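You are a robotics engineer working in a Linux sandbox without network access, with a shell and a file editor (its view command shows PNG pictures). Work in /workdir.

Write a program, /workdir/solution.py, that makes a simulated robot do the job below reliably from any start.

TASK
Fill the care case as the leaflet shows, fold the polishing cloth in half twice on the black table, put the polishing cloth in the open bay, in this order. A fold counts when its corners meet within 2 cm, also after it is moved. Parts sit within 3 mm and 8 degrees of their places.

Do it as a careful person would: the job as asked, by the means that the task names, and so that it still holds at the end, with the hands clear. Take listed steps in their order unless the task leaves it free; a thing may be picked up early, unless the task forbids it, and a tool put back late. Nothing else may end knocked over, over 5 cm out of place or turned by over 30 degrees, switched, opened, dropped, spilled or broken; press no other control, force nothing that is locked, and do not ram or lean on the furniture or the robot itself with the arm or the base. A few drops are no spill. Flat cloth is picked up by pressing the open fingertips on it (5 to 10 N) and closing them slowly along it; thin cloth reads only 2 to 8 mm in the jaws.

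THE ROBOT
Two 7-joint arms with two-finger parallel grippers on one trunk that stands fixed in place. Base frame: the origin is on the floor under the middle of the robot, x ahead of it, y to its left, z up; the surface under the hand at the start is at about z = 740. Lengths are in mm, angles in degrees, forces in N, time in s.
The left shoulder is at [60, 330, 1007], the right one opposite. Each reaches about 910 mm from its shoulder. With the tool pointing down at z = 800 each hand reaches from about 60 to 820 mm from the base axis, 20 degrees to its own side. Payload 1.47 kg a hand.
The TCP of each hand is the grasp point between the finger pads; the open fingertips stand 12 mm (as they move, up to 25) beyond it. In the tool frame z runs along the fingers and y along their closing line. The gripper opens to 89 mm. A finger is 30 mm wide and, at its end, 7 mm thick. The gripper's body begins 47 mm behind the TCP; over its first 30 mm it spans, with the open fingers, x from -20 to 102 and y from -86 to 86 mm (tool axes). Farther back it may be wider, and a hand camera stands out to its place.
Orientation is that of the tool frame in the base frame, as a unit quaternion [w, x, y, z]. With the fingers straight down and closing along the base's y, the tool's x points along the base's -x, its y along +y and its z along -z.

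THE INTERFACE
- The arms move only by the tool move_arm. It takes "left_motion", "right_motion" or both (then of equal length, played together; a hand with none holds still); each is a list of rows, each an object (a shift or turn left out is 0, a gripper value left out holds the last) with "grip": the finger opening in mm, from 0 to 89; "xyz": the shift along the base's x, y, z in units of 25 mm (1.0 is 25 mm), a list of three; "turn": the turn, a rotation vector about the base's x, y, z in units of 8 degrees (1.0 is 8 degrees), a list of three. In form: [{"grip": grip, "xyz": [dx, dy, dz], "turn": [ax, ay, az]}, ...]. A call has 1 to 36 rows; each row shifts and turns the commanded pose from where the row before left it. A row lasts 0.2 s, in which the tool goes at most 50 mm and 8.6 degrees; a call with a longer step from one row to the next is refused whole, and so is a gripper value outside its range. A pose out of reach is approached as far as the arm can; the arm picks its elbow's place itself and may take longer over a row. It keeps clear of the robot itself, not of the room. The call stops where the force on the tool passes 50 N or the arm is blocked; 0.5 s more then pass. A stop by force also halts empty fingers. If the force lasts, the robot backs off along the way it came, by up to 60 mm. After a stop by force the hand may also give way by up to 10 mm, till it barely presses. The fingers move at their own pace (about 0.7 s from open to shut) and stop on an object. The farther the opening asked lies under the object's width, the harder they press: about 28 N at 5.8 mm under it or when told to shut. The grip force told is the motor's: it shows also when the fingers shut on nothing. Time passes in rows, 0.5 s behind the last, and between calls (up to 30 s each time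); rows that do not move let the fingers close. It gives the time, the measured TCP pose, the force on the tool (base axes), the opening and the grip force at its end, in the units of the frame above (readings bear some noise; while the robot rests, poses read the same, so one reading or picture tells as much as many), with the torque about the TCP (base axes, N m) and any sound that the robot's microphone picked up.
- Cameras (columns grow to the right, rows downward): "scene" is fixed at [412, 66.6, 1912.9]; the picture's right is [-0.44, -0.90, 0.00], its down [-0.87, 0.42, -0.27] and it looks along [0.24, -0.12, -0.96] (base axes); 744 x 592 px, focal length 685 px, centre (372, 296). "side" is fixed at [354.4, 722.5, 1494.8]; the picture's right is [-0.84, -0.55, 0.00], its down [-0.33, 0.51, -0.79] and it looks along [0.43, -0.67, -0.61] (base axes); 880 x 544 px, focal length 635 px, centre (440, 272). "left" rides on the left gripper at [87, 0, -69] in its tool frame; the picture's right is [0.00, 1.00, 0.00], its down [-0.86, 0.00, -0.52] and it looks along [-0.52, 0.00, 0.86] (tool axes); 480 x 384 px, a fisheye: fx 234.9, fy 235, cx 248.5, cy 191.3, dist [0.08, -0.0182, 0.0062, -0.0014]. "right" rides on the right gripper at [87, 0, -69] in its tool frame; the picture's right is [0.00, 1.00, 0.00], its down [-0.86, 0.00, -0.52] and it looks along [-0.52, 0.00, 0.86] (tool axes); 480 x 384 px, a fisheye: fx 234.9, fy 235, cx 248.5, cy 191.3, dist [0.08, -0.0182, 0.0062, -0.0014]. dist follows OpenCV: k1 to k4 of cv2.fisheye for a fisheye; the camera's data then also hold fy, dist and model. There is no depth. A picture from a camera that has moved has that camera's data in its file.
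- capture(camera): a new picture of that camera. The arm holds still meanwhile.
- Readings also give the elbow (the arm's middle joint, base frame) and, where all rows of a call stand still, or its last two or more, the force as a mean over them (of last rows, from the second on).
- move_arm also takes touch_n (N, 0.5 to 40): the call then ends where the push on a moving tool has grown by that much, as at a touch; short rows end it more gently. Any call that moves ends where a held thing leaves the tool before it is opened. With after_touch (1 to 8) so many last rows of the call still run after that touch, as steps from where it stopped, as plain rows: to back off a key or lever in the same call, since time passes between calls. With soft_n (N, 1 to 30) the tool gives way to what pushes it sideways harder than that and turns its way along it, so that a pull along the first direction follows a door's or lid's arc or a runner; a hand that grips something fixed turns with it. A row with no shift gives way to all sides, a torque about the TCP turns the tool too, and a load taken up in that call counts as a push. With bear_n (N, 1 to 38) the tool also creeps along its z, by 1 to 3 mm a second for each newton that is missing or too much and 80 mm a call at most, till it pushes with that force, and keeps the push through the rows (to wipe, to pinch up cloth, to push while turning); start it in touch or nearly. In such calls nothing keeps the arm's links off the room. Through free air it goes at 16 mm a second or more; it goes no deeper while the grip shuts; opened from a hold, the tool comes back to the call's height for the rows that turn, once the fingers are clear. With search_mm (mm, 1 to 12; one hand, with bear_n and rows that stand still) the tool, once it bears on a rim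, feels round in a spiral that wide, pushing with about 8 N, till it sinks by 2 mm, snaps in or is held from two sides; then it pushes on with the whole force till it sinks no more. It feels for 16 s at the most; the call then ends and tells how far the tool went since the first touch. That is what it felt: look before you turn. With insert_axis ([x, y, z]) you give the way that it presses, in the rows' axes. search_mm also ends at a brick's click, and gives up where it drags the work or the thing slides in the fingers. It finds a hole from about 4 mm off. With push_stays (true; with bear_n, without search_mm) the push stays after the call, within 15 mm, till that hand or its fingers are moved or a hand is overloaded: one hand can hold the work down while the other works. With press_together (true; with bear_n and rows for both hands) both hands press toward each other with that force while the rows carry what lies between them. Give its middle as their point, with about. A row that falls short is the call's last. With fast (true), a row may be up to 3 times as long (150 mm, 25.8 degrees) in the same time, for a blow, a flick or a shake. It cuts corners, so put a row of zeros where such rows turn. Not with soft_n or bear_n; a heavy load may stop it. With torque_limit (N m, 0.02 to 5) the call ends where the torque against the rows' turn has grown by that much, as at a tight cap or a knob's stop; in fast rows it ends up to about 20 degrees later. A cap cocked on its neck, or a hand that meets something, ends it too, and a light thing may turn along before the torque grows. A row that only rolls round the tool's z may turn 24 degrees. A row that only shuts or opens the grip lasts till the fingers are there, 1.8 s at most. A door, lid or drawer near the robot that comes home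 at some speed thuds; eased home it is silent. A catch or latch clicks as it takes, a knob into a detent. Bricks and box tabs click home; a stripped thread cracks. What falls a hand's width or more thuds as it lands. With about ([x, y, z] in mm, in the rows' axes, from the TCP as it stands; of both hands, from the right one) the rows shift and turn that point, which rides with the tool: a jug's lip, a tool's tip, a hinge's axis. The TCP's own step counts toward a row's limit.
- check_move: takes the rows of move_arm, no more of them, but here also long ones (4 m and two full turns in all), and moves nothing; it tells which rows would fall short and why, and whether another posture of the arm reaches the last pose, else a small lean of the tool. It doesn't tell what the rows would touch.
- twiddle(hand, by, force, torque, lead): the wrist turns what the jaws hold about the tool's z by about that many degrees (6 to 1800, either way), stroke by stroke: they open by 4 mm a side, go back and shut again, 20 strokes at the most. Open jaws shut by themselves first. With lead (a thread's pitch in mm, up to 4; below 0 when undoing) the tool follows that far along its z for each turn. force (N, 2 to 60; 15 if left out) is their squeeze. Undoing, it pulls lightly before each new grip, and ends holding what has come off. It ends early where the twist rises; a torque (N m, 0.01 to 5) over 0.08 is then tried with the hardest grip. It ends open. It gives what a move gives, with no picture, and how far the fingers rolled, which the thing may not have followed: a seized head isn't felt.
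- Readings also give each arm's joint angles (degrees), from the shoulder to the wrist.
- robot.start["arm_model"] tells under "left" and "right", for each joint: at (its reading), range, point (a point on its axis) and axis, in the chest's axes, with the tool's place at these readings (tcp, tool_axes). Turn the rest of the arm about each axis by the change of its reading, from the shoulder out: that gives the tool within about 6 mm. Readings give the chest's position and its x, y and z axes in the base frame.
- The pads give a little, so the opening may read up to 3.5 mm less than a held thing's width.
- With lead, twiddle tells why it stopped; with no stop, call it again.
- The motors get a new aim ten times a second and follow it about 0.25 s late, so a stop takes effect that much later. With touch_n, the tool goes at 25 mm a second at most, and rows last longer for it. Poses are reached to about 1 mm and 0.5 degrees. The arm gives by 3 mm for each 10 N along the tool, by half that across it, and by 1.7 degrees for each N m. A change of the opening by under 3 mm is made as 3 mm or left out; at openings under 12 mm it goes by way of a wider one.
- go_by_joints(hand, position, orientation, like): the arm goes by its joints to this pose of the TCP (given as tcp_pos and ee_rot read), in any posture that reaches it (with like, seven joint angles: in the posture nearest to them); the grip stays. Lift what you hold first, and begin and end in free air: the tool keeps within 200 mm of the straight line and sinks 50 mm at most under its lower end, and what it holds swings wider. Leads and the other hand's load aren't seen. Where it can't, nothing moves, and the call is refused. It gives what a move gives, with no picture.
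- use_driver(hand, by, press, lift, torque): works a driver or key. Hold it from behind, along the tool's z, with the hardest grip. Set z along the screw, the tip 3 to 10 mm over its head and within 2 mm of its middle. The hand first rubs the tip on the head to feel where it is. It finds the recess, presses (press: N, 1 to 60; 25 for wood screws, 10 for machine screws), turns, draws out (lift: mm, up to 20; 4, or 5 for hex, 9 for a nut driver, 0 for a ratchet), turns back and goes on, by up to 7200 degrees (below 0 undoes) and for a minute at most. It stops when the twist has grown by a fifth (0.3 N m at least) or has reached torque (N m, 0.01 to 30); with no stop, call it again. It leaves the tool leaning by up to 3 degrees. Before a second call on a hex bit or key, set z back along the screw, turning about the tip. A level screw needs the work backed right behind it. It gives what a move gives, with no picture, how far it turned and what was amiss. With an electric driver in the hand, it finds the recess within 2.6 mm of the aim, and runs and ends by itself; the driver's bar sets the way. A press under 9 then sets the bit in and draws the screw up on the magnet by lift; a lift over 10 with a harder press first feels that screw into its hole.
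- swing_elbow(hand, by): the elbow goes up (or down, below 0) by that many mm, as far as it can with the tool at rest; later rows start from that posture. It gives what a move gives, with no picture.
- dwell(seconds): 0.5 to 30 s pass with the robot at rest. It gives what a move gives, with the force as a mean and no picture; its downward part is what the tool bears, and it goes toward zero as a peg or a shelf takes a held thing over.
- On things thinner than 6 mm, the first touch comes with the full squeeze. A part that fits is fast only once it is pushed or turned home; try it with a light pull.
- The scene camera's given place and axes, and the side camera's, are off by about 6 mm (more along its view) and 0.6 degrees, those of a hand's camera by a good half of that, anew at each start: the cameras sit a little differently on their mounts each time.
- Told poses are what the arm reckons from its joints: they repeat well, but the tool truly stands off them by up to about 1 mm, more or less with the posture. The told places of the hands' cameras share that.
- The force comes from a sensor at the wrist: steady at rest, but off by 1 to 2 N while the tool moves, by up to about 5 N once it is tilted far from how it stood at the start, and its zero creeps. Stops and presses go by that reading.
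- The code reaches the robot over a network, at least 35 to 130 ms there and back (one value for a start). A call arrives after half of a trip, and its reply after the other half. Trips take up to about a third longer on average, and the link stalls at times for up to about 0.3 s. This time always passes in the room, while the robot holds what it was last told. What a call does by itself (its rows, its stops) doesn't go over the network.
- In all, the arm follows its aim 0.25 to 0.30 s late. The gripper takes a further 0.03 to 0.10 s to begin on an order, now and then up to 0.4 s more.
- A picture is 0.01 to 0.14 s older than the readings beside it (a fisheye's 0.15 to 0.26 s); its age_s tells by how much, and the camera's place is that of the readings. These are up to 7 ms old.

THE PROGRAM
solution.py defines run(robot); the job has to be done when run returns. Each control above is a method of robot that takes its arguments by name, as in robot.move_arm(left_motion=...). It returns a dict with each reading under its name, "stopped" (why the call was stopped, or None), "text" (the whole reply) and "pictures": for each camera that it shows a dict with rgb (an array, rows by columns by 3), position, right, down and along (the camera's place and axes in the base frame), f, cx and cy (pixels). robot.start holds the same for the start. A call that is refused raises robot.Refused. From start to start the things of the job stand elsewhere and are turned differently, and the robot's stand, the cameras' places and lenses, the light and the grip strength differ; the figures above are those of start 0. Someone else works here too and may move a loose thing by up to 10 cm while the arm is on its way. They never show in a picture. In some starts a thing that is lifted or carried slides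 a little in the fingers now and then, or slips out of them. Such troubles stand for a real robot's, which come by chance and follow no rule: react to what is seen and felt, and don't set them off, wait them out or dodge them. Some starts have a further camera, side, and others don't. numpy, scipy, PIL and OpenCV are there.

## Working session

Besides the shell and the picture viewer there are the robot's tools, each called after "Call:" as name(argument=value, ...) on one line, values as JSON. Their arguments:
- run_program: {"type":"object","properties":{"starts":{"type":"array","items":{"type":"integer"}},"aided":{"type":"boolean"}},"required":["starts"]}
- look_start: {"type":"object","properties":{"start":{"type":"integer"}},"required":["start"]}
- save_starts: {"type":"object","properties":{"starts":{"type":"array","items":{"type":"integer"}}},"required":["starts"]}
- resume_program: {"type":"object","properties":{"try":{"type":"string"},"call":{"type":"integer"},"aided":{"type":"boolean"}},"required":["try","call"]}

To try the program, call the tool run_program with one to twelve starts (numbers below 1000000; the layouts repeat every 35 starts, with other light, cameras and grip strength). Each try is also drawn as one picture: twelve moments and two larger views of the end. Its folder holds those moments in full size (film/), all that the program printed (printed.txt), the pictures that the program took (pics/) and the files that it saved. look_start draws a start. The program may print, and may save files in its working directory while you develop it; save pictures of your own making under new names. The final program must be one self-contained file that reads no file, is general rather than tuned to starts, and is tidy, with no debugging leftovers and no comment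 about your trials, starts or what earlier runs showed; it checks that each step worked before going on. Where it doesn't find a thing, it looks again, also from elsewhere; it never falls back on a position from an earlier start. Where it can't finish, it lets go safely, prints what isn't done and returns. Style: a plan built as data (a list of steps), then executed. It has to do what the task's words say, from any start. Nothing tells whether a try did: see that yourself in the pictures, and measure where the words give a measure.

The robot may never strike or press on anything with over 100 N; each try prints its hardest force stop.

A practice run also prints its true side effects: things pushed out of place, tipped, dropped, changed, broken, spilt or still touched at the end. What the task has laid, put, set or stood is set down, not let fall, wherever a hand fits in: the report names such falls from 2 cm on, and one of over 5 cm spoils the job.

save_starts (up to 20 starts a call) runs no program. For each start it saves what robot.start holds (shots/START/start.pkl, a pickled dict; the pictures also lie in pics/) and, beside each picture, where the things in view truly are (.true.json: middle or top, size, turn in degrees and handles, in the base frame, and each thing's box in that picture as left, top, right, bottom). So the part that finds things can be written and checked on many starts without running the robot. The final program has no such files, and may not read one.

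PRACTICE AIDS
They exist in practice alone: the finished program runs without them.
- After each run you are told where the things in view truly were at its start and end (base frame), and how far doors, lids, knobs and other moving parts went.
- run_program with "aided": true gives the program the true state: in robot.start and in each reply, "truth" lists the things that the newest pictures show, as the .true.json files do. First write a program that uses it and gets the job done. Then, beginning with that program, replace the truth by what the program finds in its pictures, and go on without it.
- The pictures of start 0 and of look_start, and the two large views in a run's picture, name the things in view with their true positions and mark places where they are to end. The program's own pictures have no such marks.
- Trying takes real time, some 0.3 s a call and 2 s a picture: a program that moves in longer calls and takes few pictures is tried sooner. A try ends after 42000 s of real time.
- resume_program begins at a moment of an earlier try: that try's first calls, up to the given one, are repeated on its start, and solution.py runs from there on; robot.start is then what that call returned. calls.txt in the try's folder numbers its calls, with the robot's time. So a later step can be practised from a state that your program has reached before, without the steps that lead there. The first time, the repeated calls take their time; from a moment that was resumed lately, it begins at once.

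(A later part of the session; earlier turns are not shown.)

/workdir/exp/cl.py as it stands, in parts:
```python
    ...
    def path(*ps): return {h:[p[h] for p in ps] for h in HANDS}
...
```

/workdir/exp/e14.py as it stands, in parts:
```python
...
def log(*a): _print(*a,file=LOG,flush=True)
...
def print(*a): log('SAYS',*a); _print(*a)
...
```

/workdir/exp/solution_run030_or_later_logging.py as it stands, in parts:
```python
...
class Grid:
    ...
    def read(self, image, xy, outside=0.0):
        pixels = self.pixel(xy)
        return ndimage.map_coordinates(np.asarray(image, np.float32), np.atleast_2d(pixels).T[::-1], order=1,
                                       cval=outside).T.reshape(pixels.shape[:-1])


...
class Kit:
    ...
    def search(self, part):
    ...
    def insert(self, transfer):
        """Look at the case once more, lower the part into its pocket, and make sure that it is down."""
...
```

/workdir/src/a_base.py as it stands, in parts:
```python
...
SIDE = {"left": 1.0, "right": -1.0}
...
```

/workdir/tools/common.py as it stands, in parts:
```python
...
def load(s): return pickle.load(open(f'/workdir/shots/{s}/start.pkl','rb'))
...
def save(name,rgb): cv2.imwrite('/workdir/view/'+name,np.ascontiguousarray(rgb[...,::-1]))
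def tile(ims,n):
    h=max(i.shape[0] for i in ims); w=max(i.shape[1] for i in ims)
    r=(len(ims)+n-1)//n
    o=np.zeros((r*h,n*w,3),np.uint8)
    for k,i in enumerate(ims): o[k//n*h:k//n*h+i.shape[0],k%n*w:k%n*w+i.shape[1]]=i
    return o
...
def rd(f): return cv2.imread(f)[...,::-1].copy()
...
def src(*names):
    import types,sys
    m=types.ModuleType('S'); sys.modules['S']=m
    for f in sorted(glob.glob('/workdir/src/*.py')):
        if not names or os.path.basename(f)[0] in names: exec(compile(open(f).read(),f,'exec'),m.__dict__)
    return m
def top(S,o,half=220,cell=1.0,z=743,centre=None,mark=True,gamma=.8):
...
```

```bash
cd /workdir; grep -n "QUARTERED" runs/037_start288/log.txt | head -2; n=$(grep -n "QUARTERED" runs/037_start288/log.txt | head -1 | cut -d: -f1); sed -n "$n,$((n+52))p" runs/037_start288/log.txt | sed -E 's/ J\[[^]]*\]//g' | cut -c1-260; grep -B6 -A6 "the force" runs/037_start288/log.txt | sed -E 's/ J\[[^]]*\]//g' | cut -c1-240 | head -30
cat > tools/v39.py <<'E'
import sys; sys.path.insert(0,'tools')
from common import *
S=src('a','b','c')
run=sys.argv[1]; ims=[]
for k in map(int,sys.argv[2:]):
    o=pickle.load(open(f'runs/{run}/obs/{k:03d}.pkl','rb')); o['pic']['rgb']=rd(f'runs/{run}/pics/'+o['file']); o['k']=k; o['run']=run; o['T']={t['name']:t for t in o['truth']}
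    ims.append(top(S,o,half=215,cell=1.2,gamma=.7))
save('a.png',tile(ims,4))
E
python tools/v39.py 037_start295 44 45 52 53 57 58 64 65 75 76 85 86 99 107 116 120
```

```text
461:QUARTERED True fold 1 notches [3, 6, 1, 2]
QUARTERED True fold 1 notches [3, 6, 1, 2]
CHOSE ['l:[469, 55] c0.0+ l0', 'r:[561, -54] c0.0+ l6', 'left']
  [717.7 r1196] park r [329.9,-571.0,980.6] y-30 l0 F[1.2,-0.3,-0.9] g88.5 stops so far: 1, the hardest at 50 N
  [725.4 r1201] approach l [469.7,54.7,788.7] y-7 l0 F[-0.4,-0.1,0.2] g44.1 stops so far: 1, the hardest at 50 N
  [726.4 r1204] approach l [471.2,54.6,770.3] y-7 l0 F[0.2,0.0,4.9] g44.1 stops so far: 1, the hardest at 50 N
  [727.4 r1207] trim l [470.6,54.6,770.2] y-6 l0 F[1.3,0.3,6.9] g44.4 stops so far: 1, the hardest at 50 N
  [728.3 r1211] trim l [470.0,54.8,769.9] y-6 l0 F[2.0,-0.4,8.0] g44.4 stops so far: 1, the hardest at 50 N
  [736.7 r1261] pinch l [468.1,56.2,769.9] y-6 l0 F[-0.3,1.4,6.9] g6.3 stops so far: 1, the hardest at 50 N
  [738.1 r1270] pinch l [466.5,56.4,783.9] y-6 l0 F[-0.1,0.0,0.2] g2.1 stops so far: 1, the hardest at 50 N
  PINCH [44.0, 7.0] [2.1]
  [740.0 r1282] open_out l [466.7,99.2,794.0] y-7 l34 F[-0.3,-0.2,-0.2] g2.4 stops so far: 1, the hardest at 50 N
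  [743.8 r1305] approach r [561.4,-51.4,790.5] y-93 l6 F[1.3,-0.3,-1.1] g44.1 stops so far: 1, the hardest at 50 N
  [744.8 r1311] approach r [561.9,-51.5,770.4] y-93 l6 F[1.4,-0.6,-0.3] g44.1 stops so far: 1, the hardest at 50 N
  [749.4 r1344] pinch r [563.0,-51.1,769.8] y-93 l6 F[0.8,-0.1,7.0] g0.7 stops so far: 1, the hardest at 50 N
  [750.8 r1352] pinch r [561.3,-51.8,783.0] y-93 l6 F[1.1,-0.3,-1.1] g0.3 stops so far: 1, the hardest at 50 N
SAYS spread the cloth: the fingers closed without the cloth
  [751.9 r1357] let_go l [466.2,99.7,794.2] y-6 l34 F[0.3,0.0,0.4] g44.8 stops so far: 1, the hardest at 50 N
  [753.5 r1364] rise l [466.4,99.9,884.0] y-6 l34 F[0.2,0.0,0.0] g44.8 r [562.1,-51.7,889.2] y-93 l6 F[1.3,-0.5,-1.2] g0.3 stops so far: 1, the hardest at 50 N
  [754.7 r1369] rise l [466.9,99.7,919.3] y-6 l34 F[-0.6,0.3,-0.4] g44.8 r [561.7,-52.2,924.8] y-93 l6 F[1.2,-0.4,-1.0] g0.3 stops so far: 1, the hardest at 50 N
  [757.9 r1384] park l [328.5,564.8,977.2] y30 l1 F[0.0,0.1,0.0] g44.8 r [333.7,-564.3,979.6] y-31 l0 F[1.4,-0.3,-0.9] g0.0 stops so far: 1, the hardest at 50 N stopped in row 14 (right hand): the held thing left the tool; the commanded pose is now the measure
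SAYS spread the cloth: stopped in row 14 (right hand): the held thing left the tool; the commanded pose is now the measured one
  [759.0 r1386] park l [329.6,570.2,980.0] y30 l0 F[-0.2,-0.3,0.2] g44.8 r [330.0,-569.7,980.5] y-30 l0 F[1.3,-0.2,-0.8] g0.0 stops so far: 1, the hardest at 50 N
  pic 55 scene overlook
  [763.3 r1391] look_from r [531.3,108.9,1124.1] y43 l15 F[1.1,-0.3,-0.8] g88.5 stops so far: 1, the hardest at 50 N
  pic 56 right survey
  [767.8 r1395] park r [330.0,-570.2,980.2] y-30 l0 F[1.2,-0.3,-0.8] g88.5 stops so far: 1, the hardest at 50 N
  pic 57 scene overlook
  [772.1 r1399] look_from r [525.7,104.1,1163.6] y43 l16 F[1.2,-0.4,-0.8] g88.5 stops so far: 1, the hardest at 50 N
  pic 58 right survey
  [776.6 r1403] park r [329.9,-570.5,979.7] y-30 l0 F[1.3,-0.2,-0.7] g88.5 stops so far: 1, the hardest at 50 N
  pic 59 scene overlook
  [780.9 r1407] look_from r [513.8,93.9,1199.3] y43 l18 F[1.2,-0.4,-0.7] g88.5 stops so far: 1, the hardest at 50 N
  pic 60 right survey
  [785.2 r1411] park r [329.6,-570.4,980.5] y-30 l0 F[1.3,0.0,-0.7] g88.5 stops so far: 1, the hardest at 50 N
  pic 61 scene overlook
  [789.5 r1415] look_from r [499.5,80.4,1235.6] y43 l20 F[1.2,-0.5,-0.8] g88.5 stops so far: 1, the hardest at 50 N
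  pic 62 right survey
SAYS spread the cloth: the cloth is not wholly in view
  [793.8 r1418] park r [329.7,-570.5,979.8] y-30 l0 F[1.3,-0.2,-0.9] g88.5 stops so far: 1, the hardest at 50 N
  pic 63 scene overlook
  [798.1 r1422] look_from r [531.2,108.7,1123.9] y43 l15 F[1.2,-0.7,-0.8] g88.5 stops so far: 1, the hardest at 50 N
  pic 64 right survey
  [802.6 r1426] park r [329.9,-570.2,979.7] y-30 l0 F[1.4,-0.4,-0.9] g88.5 stops so far: 1, the hardest at 50 N
  pic 65 scene overlook
  [806.9 r1430] look_from r [525.4,104.3,1163.0] y43 l16 F[1.4,-0.5,-1.0] g88.5 stops so far: 1, the hardest at 50 N
  pic 66 right survey
  [811.2 r1434] park r [329.8,-570.5,980.3] y-30 l0 F[1.3,-0.5,-1.0] g88.5 stops so far: 1, the hardest at 50 N
  pic 67 scene overlook
  [815.5 r1437] look_from r [513.6,93.8,1199.6] y43 l18 F[1.6,-0.5,-0.9] g88.5 stops so far: 1, the hardest at 50 N
  pic 68 right survey
  [819.8 r1441] park r [329.5,-570.3,979.8] y-30 l0 F[1.5,-0.2,-0.8] g88.5 stops so far: 1, the hardest at 50 N
  pic 69 scene overlook
  [824.1 r1445] look_from r [499.7,79.8,1235.7] y43 l20 F[1.1,-0.4,-0.8] g88.5 stops so far: 1, the hardest at 50 N
TOOK wash bottle left 0 False 33.2
  [49.8 r43] carry l [612.1,471.5,832.7] y15 l0 F[0.5,0.0,-1.1] g33.2 
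  [53.1 r46] carry l [468.8,159.8,832.8] y-25 l0 F[0.3,0.2,-1.3] g33.2 
  [53.9 r47] lower l [469.3,159.8,827.9] y-25 l0 F[0.2,0.1,-0.9] g33.2 
  [54.9 r48] trim l [469.1,159.9,828.8] y-25 l0 F[0.0,0.1,-1.1] g33.2 
  [55.9 r49] trim l [469.5,160.2,828.1] y-25 l0 F[0.4,-0.1,-1.3] g33.2 
  [57.6 r50] lower l [469.5,160.4,807.9] y-25 l0 F[0.0,0.2,0.2] g33.2 stopped in row 5 (left hand): the force on the tool changed by as much as was asked; the commanded pose now lies on the row's line, as far along as the tool got
  [58.5 r51] release l [469.5,160.4,807.9] y-25 l0 F[0.1,-0.1,-0.3] g46.5 
  [60.3 r52] release l [469.4,160.9,892.6] y-25 l0 F[0.2,0.2,-0.5] g46.5 
DID seat the wash bottle t60 r52
  [61.9 r53] rise l [469.4,160.9,924.8] y-25 l0 F[0.1,-0.3,-0.5] g46.5 
  [64.7 r55] park l [330.5,570.6,980.4] y30 l0 F[0.1,-0.1,-0.5] g46.5 
  [69.1 r57] fly r [468.6,160.3,887.0] y-30 l0 F[0.4,0.0,0.1] g88.9 
--
  [82.2 r68] carry r [470.7,160.2,832.7] y45 l0 F[0.5,-0.2,-1.1] g33.2 
  [85.6 r71] carry r [565.0,-173.3,868.4] y19 l0 F[0.6,-0.1,-0.9] g33.2 
  pic 13 right insert
  [86.7 r73] lower r [565.6,-173.1,849.6] y19 l0 F[0.5,-0.1,-0.5] g33.2 
  [87.7 r74] trim r [564.9,-172.0,850.3] y19 l0 F[0.3,-0.2,-0.8] g33.2 
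  [88.7 r75] trim r [564.4,-173.8,850.6] y19 l0 F[0.4,-0.2,-0.8] g33.2 
  [91.0 r78] lower r [564.9,-173.7,816.7] y19 l0 F[0.3,-0.3,0.7] g33.2 stopped in row 8 (right hand): the force on the tool changed by as much as was asked; the commanded pose now lies on the row's line, as far along as the tool got
SINK 0.3
  [91.9 r78] release r [564.8,-173.7,816.6] y19 l0 F[0.5,-0.2,0.0] g38.5 
  [93.7 r80] release r [564.2,-173.6,900.3] y19 l0 F[0.3,-0.4,-0.7] g38.5 
  [95.3 r81] fly r [576.6,-196.0,916.9] y15 l15 F[0.3,-0.4,-0.2] g88.9 
  pic 14 right check_case
  [97.2 r82] fly r [564.3,-173.0,896.3] y19 l0 F[0.4,-0.4,-0.1] g0.0 
  [99.4 r84] press_on r [564.6,-173.7,870.6] y19 l0 F[0.3,-0.2,0.1] g0.0 stopped in row 7 (right hand): the force on the tool changed by as much as was asked; the commanded pose now lies on the row's line, as far along as the tool got
  [100.4 r85] press_on r [564.2,-173.4,901.0] y19 l0 F[0.5,-0.4,0.2] g0.0 
PRESS 0.3 lean 0
```

View /workdir/view/a.png

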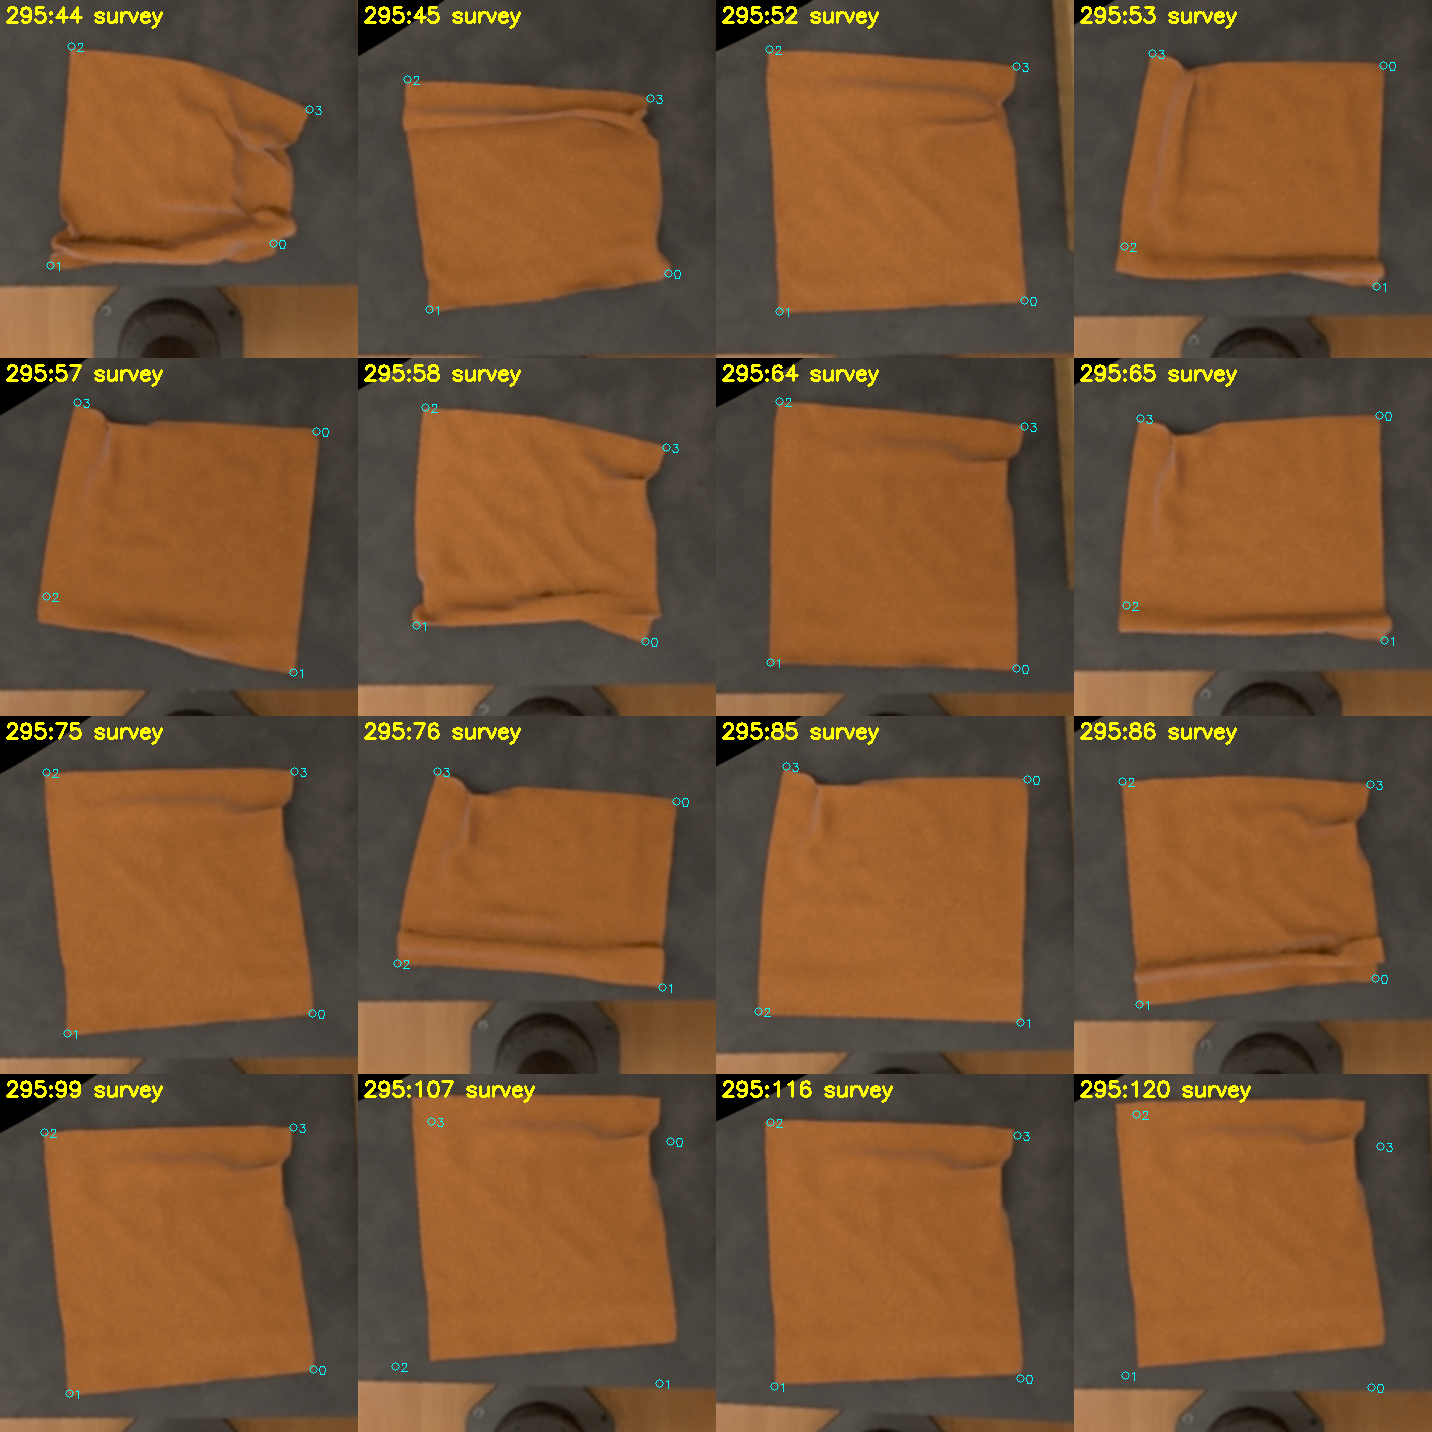

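```bash
cd /workdir; cat > tools/v40.py <<'E'
import sys; sys.path.insert(0,'tools')
from common import *
S=src('a','b','c')
ims=[]
for a in sys.argv[1:]:
    s,k=a.split(':'); k=int(k); run='037_start'+s
    o=pickle.load(open(f'runs/{run}/obs/{k:03d}.pkl','rb')); o['pic']['rgb']=rd(f'runs/{run}/pics/'+o['file']); o['k']=k; o['run']=run; o['T']={t['name']:t for t in o['truth']}
    ims.append(top(S,o,half=185,cell=1.0,gamma=.7))
save('a.png',tile(ims,4))
E
python tools/v40.py 289:58 289:59 289:61 289:63 287:79 287:82 287:83 287:84 298:115 298:116 298:119 298:120 563:58 563:60 563:61 563:62; grep -E "^(SEEN|    TRUE|FAR|OVERHANGS|CLAMP|LEAN)" runs/037_start563/log.txt | sed -n '/SEEN 2/,/SEEN 4/p' | cut -c1-200 | head -20; grep -E "^(SEEN 1)" runs/037_start295/log.txt | sed -n '10,13p;23,25p;58,60p;75,81p' | cut -c1-120
```

```text
SEEN 2 [156, 297, 156, 296] whole [156, 297, 156, 296] D -2 0.51 pic 58 t747 r1057
    TRUE [298, 299, 5, 3, 295, 296] local [[253, 293, 8], [253, -5, 4], [252, -6, 1], [251, 290, 4]]
SEEN 2 [295, 156, 291, 153] whole [295, 156, 291, 153] D 4 0.5 pic 59 t765 r1093
    TRUE [292, 293, 5, 2, 290, 291] local [[319, 2, 8], [27, 11, 3], [26, 11, 1], [317, 3, 4]]
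SEEN 2 [286, 156, 285, 157] whole [281, 156, 292, 157] D -3 0.49 pic 60 t779 r1120
    TRUE [297, 298, 5, 4, 295, 295] local [[274, -79, 8], [-23, -70, -4], [-23, -70, -8], [272, -78, 4]]
OVERHANGS [[-21, 86], [275, 75], [276, -82], [-26, -71]] edge [290.7, 76.9]
OVERHANGS [[-21, 86], [275, 75], [276, -82], [-26, -71]] edge [290.7, 76.9]
LEAN (20, 7) ['left', 'right']
LEAN (32, 0) ['right']
CLAMP (0, 20) {'left': ([68, 90], 12.5), 'right': ([-52, -90], 10.4)}
FAR [[249.6, 83.1], [250.7, -74.2]] [116, -52, 876]
    TRUE [213, 193, 5, 26, 215, 195] local [[248, -76, 8], [111, -61, 171], [113, -68, 146], [246, -75, 4]]
SEEN 4 [144, 151, 157, 157] whole [144, 151, 157, 157] D 4 0.26 pic 62 t816 r1231
SEEN 1 [311, 295, 277, 293] whole [311, 289, 279, 293] D -26 0.94 pic 49 t743 r1634
SEEN 1 [315, 295, 284, 292] whole [315, 285, 286, 292] D -22 0.95 pic 50 t764 r1669
SEEN 1 [310, 296, 283, 295] whole [310, 284, 287, 295] D -25 0.95 pic 51 t783 r1701
SEEN 1 [313, 295, 279, 292] whole [313, 287, 283, 292] D -22 0.95 pic 52 t804 r1733
SEEN 1 [310, 292, 289, 295] whole [310, 292, 289, 295] D -11 0.96 pic 62 t1084 r2396
SEEN 1 [310, 291, 290, 295] whole [310, 283, 295, 295] D -24 0.96 pic 63 t1103 r2417
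SEEN 1 [312, 294, 290, 292] whole [312, 287, 294, 292] D -12 0.96 pic 64 t1124 r2437
SEEN 1 [314, 294, 291, 294] whole [314, 294, 291, 294] D -14 0.96 pic 97 t1980 r3905
SEEN 1 [308, 292, 289, 292] whole [308, 292, 289, 292] D -22 0.95 pic 98 t2000 r3932
SEEN 1 [316, 295, 289, 293] whole [316, 295, 289, 293] D -12 0.96 pic 99 t2021 r3959
SEEN 1 [315, 295, 289, 293] whole [315, 295, 289, 293] D -11 0.96 pic 114 t2408 r4660
SEEN 1 [307, 293, 289, 292] whole [307, 287, 292, 292] D -25 0.95 pic 115 t2428 r4687
SEEN 1 [315, 296, 288, 292] whole [315, 296, 288, 292] D -10 0.96 pic 116 t2450 r4715
SEEN 1 [278, 293, 234, 276] whole [278, 293, 234, 276] D -12 0.77 pic 117 t2495 r4834
SEEN 1 [305, 293, 257, 294] whole [305, 288, 261, 301] D -28 0.9 pic 118 t2515 r4860
SEEN 1 [311, 294, 290, 293] whole [311, 294, 290, 293] D -11 0.95 pic 119 t2536 r4884
SEEN 1 [309, 294, 289, 293] whole [309, 288, 293, 293] D -25 0.96 pic 120 t2554 r4905
```

View /workdir/view/a.png

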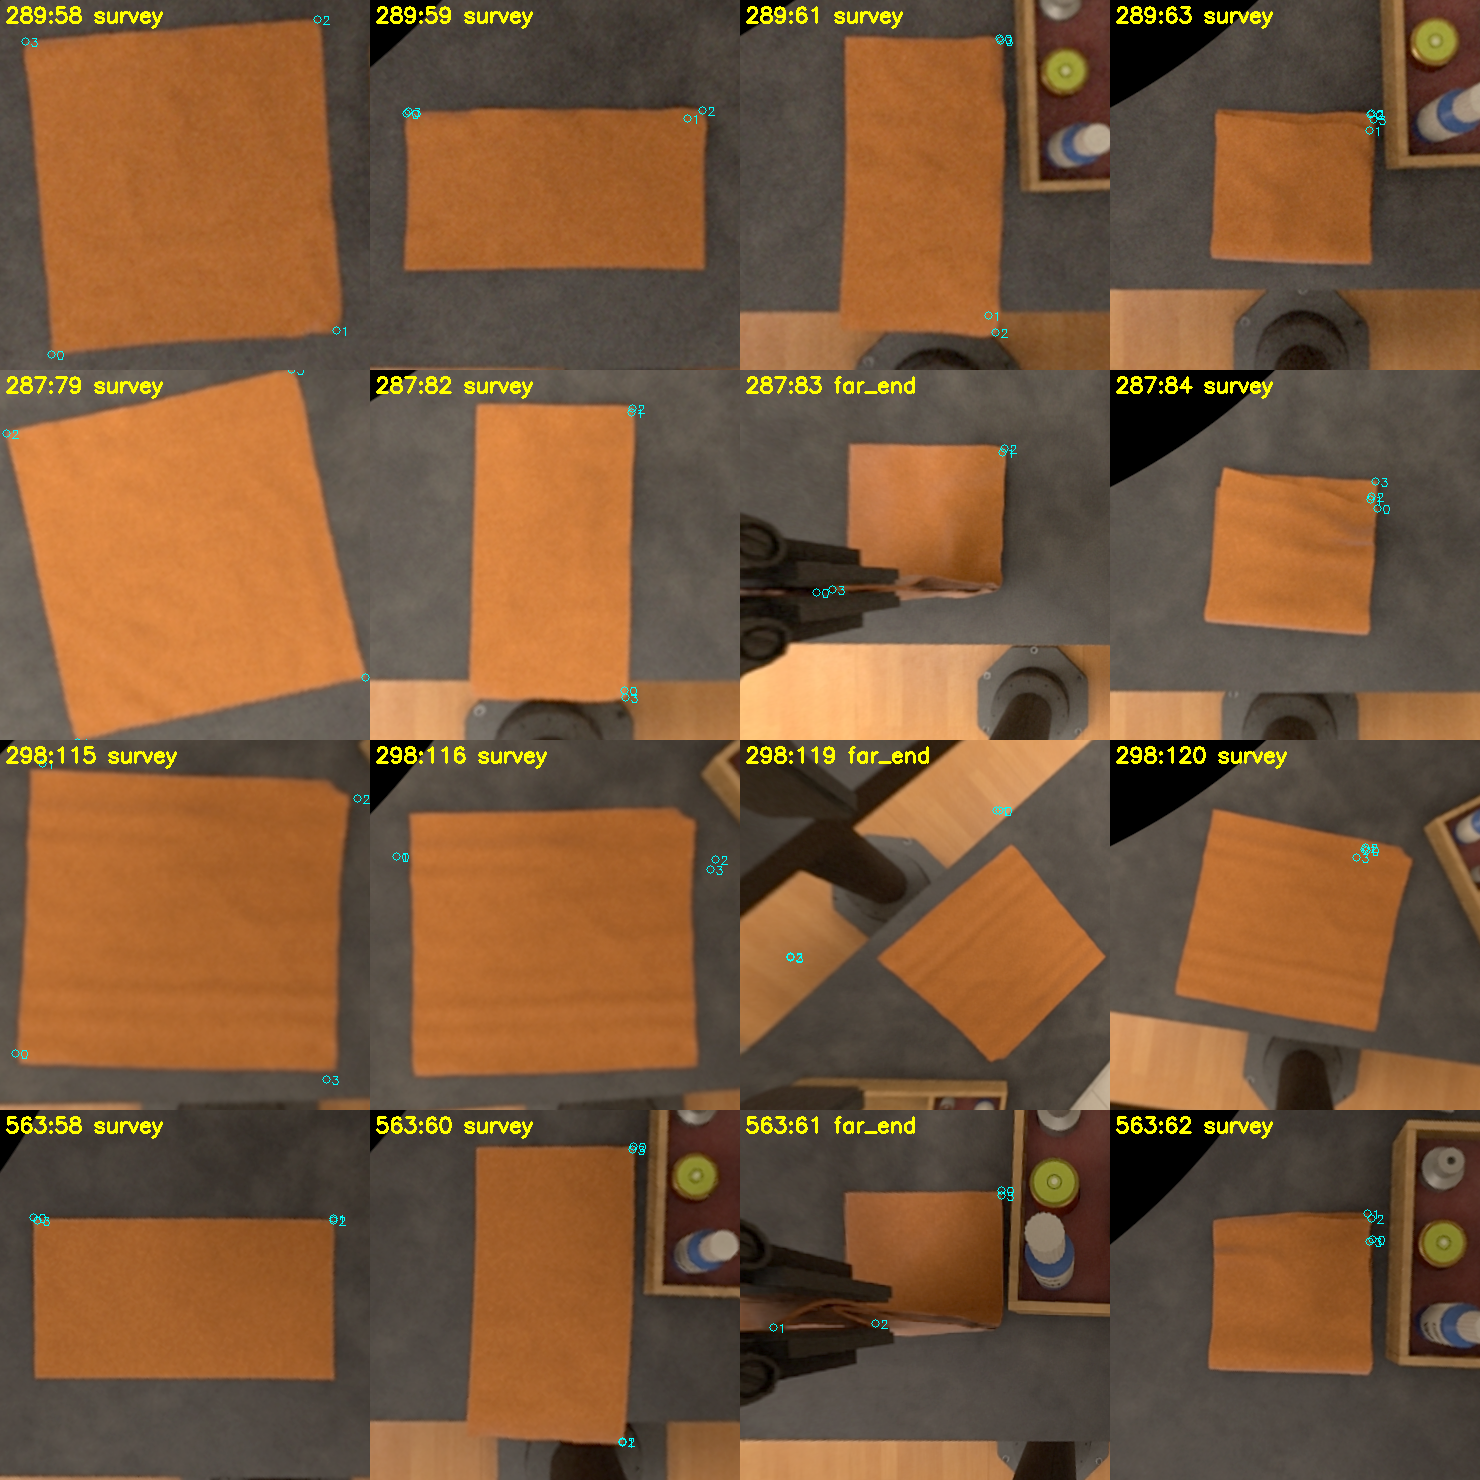

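```bash
cd /workdir; python - <<'E'
import glob,re
rows=[]
for f in sorted(glob.glob('runs/0[23]*_start*/log.txt')):
    L=open(f).read().split('\n')
    for i,l in enumerate(L):
        if l.startswith('CLAMP') and '{' in l:
            nxt=next((x for x in L[i:] if x.startswith('DID')),'')
            if 'again' not in nxt: continue
            g=[float(x) for x in re.findall(r'\], ([\d.]+)\)',l)]
            seen=next((j for j in range(i,len(L)) if L[j].startswith('SEEN')),None)
            t=L[seen+1].strip()[:36] if seen and 'TRUE' in L[seen+1] else ''
            rows.append((f.split('/')[1],l[6:20],g,L[seen][:30] if seen else '',t))
print(len(rows))
for r in rows:
    if r[2] and max(r[2])>4.0: print(*r)
import numpy as np
print(np.percentile([max(r[2]) for r in rows if r[2]],[5,50,80,90,95]))
# rounds of spreading before the first halving
out=[]
for f in sorted(glob.glob('runs/0[23]*_start*/log.txt')):
    if int(f[5:8])<26: continue
    t=open(f).read()
    first=t.split('OPEN SIDE')[0]
    n=first.count('\nSEEN 1')
    if n: out.append((n,'OPEN SIDE' in t,f.split('/')[1]))
print(sorted(n for n,ok,_ in out if ok)); print([o for o in out if not o[1]])
E
```

```text
98
028_start248 (0, 14) {'left [6.4, 3.5] SEEN 4 [146, 151, 161, 157] wh 
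033_start108 (0, 20) {'left [12.0, 3.3] SEEN 4 [153, 146, 157, 159] wh TRUE [30, 39, 4, 23, 33, 42] local [
035_start353 (0, 20) {'left [3.6, 11.2] SEEN 4 [141, 154, 160, 154] wh TRUE [31, 23, 5, 10, 34, 25] local [
035_start423 (0, 23) {'left [2.6, 10.9] SEEN 4 [144, 156, 145, 156] wh TRUE [7, 11, 5, 10, 8, 10] local [[2
037_start563 (0, 20) {'left [12.5, 10.4] SEEN 4 [144, 151, 157, 157] wh TRUE [27, 21, 3, 13, 28, 22] local [
[2.685 2.9   3.2   3.36  4.02 ]
[5, 5, 5, 5, 5, 5, 6, 6, 6, 6, 6, 6, 6, 6, 7, 7, 7, 7, 7, 7, 7, 7, 8, 8, 8, 8, 8, 8, 8, 8, 8, 8, 8, 8, 8, 8, 9, 9, 9, 9, 9, 9, 9, 10, 10, 11, 11, 11, 11, 11, 11, 12, 12, 12, 13, 14, 14, 14, 15, 16, 16, 16, 21, 22, 26]
[(46, False, '030_start235'), (56, False, '033_start29'), (81, False, '037_start295')]
```

```bash
cd /workdir; python - <<'E'
import glob,re
for f in sorted(glob.glob('runs/0[23]*_start*/log.txt')):
    L=open(f).read().split('\n')
    for i,l in enumerate(L):
        if l.startswith('CLAMP') and "'left'" in l and "'right'" in l:
            lean=int(re.search(r'\(\d, (\d+)\)',l).group(1))
            if lean>26: continue
            g=[float(x) for x in re.findall(r'\], ([\d.]+)\)',l)]
            ov=next(x for x in L[i::-1] if x.startswith('OVERHANGS'))
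            c=eval(ov[10:ov.index(']]')+2])
            t=next((x for x in L[i:max(i-40,0):-1] if 'TRUE' in x),'')
            tr=[p for p in eval(t[t.index('local')+6:]) if p[0]<50] if t else ''
            le=[x for x in L[i-25:i] if x.startswith('LEAN')]
            print(f.split('/')[1],le[0][5:13] if le else lean,g,'seen',c[0],c[3],'true',tr)
E
sed -n '/def work/,/def /p' src/b_body.py; sed -n '/def set_grip/,/def /p' src/b_body.py;  sed -n '/def rise/,/def /p' src/b_body.py; grep -B8 -A3 "^CLAMP (0, 20)" runs/037_start563/log.txt | sed -E 's/ J\[[^]]*\]//g' | cut -c1-200
```

```text
    def work(self, poses, grips):
        """Play one pose and one opening to a row."""
        self._play(poses, list(grips))

    def _play(self, poses, grips, **options):
    def set_grip(self, hands, openings, **options):
        """Work the fingers through a list of openings, one to a row, while the arms stand."""
        hands = [hands] if isinstance(hands, str) else hands
        return self.send({h: [{"grip": float(g)} for g in np.atleast_1d(openings)] for h in hands}, **options)

    def _spaced(self, paths, speed):
    def rise(self, hands, height):
        """Lift the fingertips straight up to a height, where they are below it."""
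        lifts = {h: height - self.aim[h].tip()[2] for h in hands}
        if max(lifts.values()) > 1.0:
            self.move({h: self.lifted(h, self.aim[h], max(by, 0.0)) for h, by in lifts.items()})

    def park(self, hands=HANDS):
OVERHANGS [[-21, 86], [275, 75], [276, -82], [-26, -71]] edge [290.7, 76.9]
OVERHANGS [[-21, 86], [275, 75], [276, -82], [-26, -71]] edge [290.7, 76.9]
LEAN (20, 7) ['left', 'right']
LEAN (32, 0) ['right']
  [785.1 r1137] clamp l [315.7,145.4,886.2] y90 l12 F[1.1,0.9,-0.2] g88.8 r [316.8,24.8,886.7] y-90 l12 F[-0.1,0.3,-0.1] g88.8 
  [788.5 r1140] clamp l [296.7,144.8,773.8] y90 l21 F[1.4,1.1,-0.3] g88.8 r [297.7,23.7,773.6] y-90 l21 F[-0.2,0.1,-0.1] g88.8 
  [791.2 r1147] work l [305.9,144.4,771.2] y90 l21 F[0.7,0.6,-0.6] g56.8 r [307.1,22.1,771.0] y-90 l21 F[-0.4,0.2,-0.2] g57.3 
  [793.8 r1161] work l [280.1,142.6,769.1] y90 l21 F[2.0,0.4,2.9] g12.5 r [280.0,22.3,768.0] y-90 l21 F[-0.4,0.3,0.1] g10.4 
CLAMP (0, 20) {'left': ([68, 90], 12.5), 'right': ([-52, -90], 10.4)}
  [795.3 r1171] quarter l [275.4,146.4,769.5] y90 l14 F[1.3,0.6,0.0] g12.5 r [277.1,24.8,770.2] y-90 l14 F[-0.6,-0.1,-0.1] g10.4 
  [798.4 r1191] quarter l [406.0,145.9,898.6] y90 l3 F[1.1,0.6,-0.5] g12.5 r [406.8,25.0,898.5] y-90 l3 F[-0.2,0.2,-0.2] g10.4 
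  pic 61 right far_endTraceback (most recent call last):
  File "<stdin>", line 6, in <module>
AttributeError: 'NoneType' object has no attribute 'group'
```

```bash
cd /workdir; python - <<'E'
import glob,re
for f in sorted(glob.glob('runs/0[23]*_start*/log.txt')):
    if int(f[5:8])<28: continue
    L=open(f).read().split('\n')
    for i,l in enumerate(L):
        if l.startswith('CLAMP') and "'left'" in l and "'right'" in l:
            m=re.search(r'\(\d, (\d+)\)',l)
            if not m or int(m.group(1))>29: continue
            g=[float(x) for x in re.findall(r'\], ([\d.]+)\)',l)]
            ov=next(x for x in L[i::-1] if x.startswith('OVERHANGS'))
            c=eval(ov[10:ov.index(']]')+2])
            t=next((x for x in L[i:max(i-40,0):-1] if 'TRUE' in x),'')
            tr=[p for p in eval(t[t.index('local')+6:]) if p[0]<50] if t else ''
            le=[x for x in L[i-25:i] if x.startswith('LEAN')]
            print(f.split('/')[1],le[0][5:13] if le else '',g,'seen',c[0],c[3],'true',tr)
E
```

```text
028_start248 14 ['lef [6.4, 3.5] seen [-22, 84] [-26, -73] true 
030_start283 (23, 12) [2.8, 3.6] seen [-20, 85] [-19, -72] true 
033_start108 (20, 7)  [12.0, 3.3] seen [-21, 83] [-25, -74] true [[-19, -72, -2], [-21, -72, -9]]
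033_start143 (20, 7)  [2.7, 3.1] seen [-21, 84] [-27, -70] true [[-22, -71, -1], [-24, -69, -6]]
033_start38 (23, 12) [2.7, 2.7] seen [-23, 84] [-28, -72] true [[-19, -72, 0], [-22, -71, -4]]
033_start73 (20, 7)  [2.9, 2.9] seen [-21, 87] [-25, -71] true [[-20, -71, -4], [-21, -71, -6]]
035_start318 (23, 12) [2.7, 2.7] seen [-22, 84] [-26, -73] true [[-19, -75, -4], [-22, -72, -6]]
035_start353 (20, 7)  [3.6, 11.2] seen [-22, 85] [-20, -72] true [[-23, -70, -5], [-23, -70, -10]]
035_start388 (23, 12) [2.7, 2.7] seen [-22, 86] [-21, -72] true [[-19, -71, -4], [-20, -70, -7]]
035_start423 (23, 12) [2.6, 10.9] seen [-22, 89] [-18, -69] true [[-24, -65, -6], [-22, -66, -10]]
035_start458 (20, 7)  [3.2, 2.8] seen [-21, 84] [-25, -72] true [[-23, -69, -3], [-23, -71, -8]]
035_start493 (23, 12) [2.7, 2.3] seen [-24, 78] [-23, -79] true [[-20, 77, 1], [-17, 77, -6]]
037_start528 (20, 7)  [3.0, 3.0] seen [-21, 87] [-24, -70] true [[-22, -68, -2], [-24, -66, -8]]
037_start563 (20, 7)  [12.5, 10.4] seen [-21, 86] [-26, -71] true [[-23, -70, -4], [-23, -70, -8]]
037_start598 (23, 12) [3.1, 2.9] seen [-20, 86] [-22, -72] true [[-23, -68, -4], [-23, -68, -6]]
```

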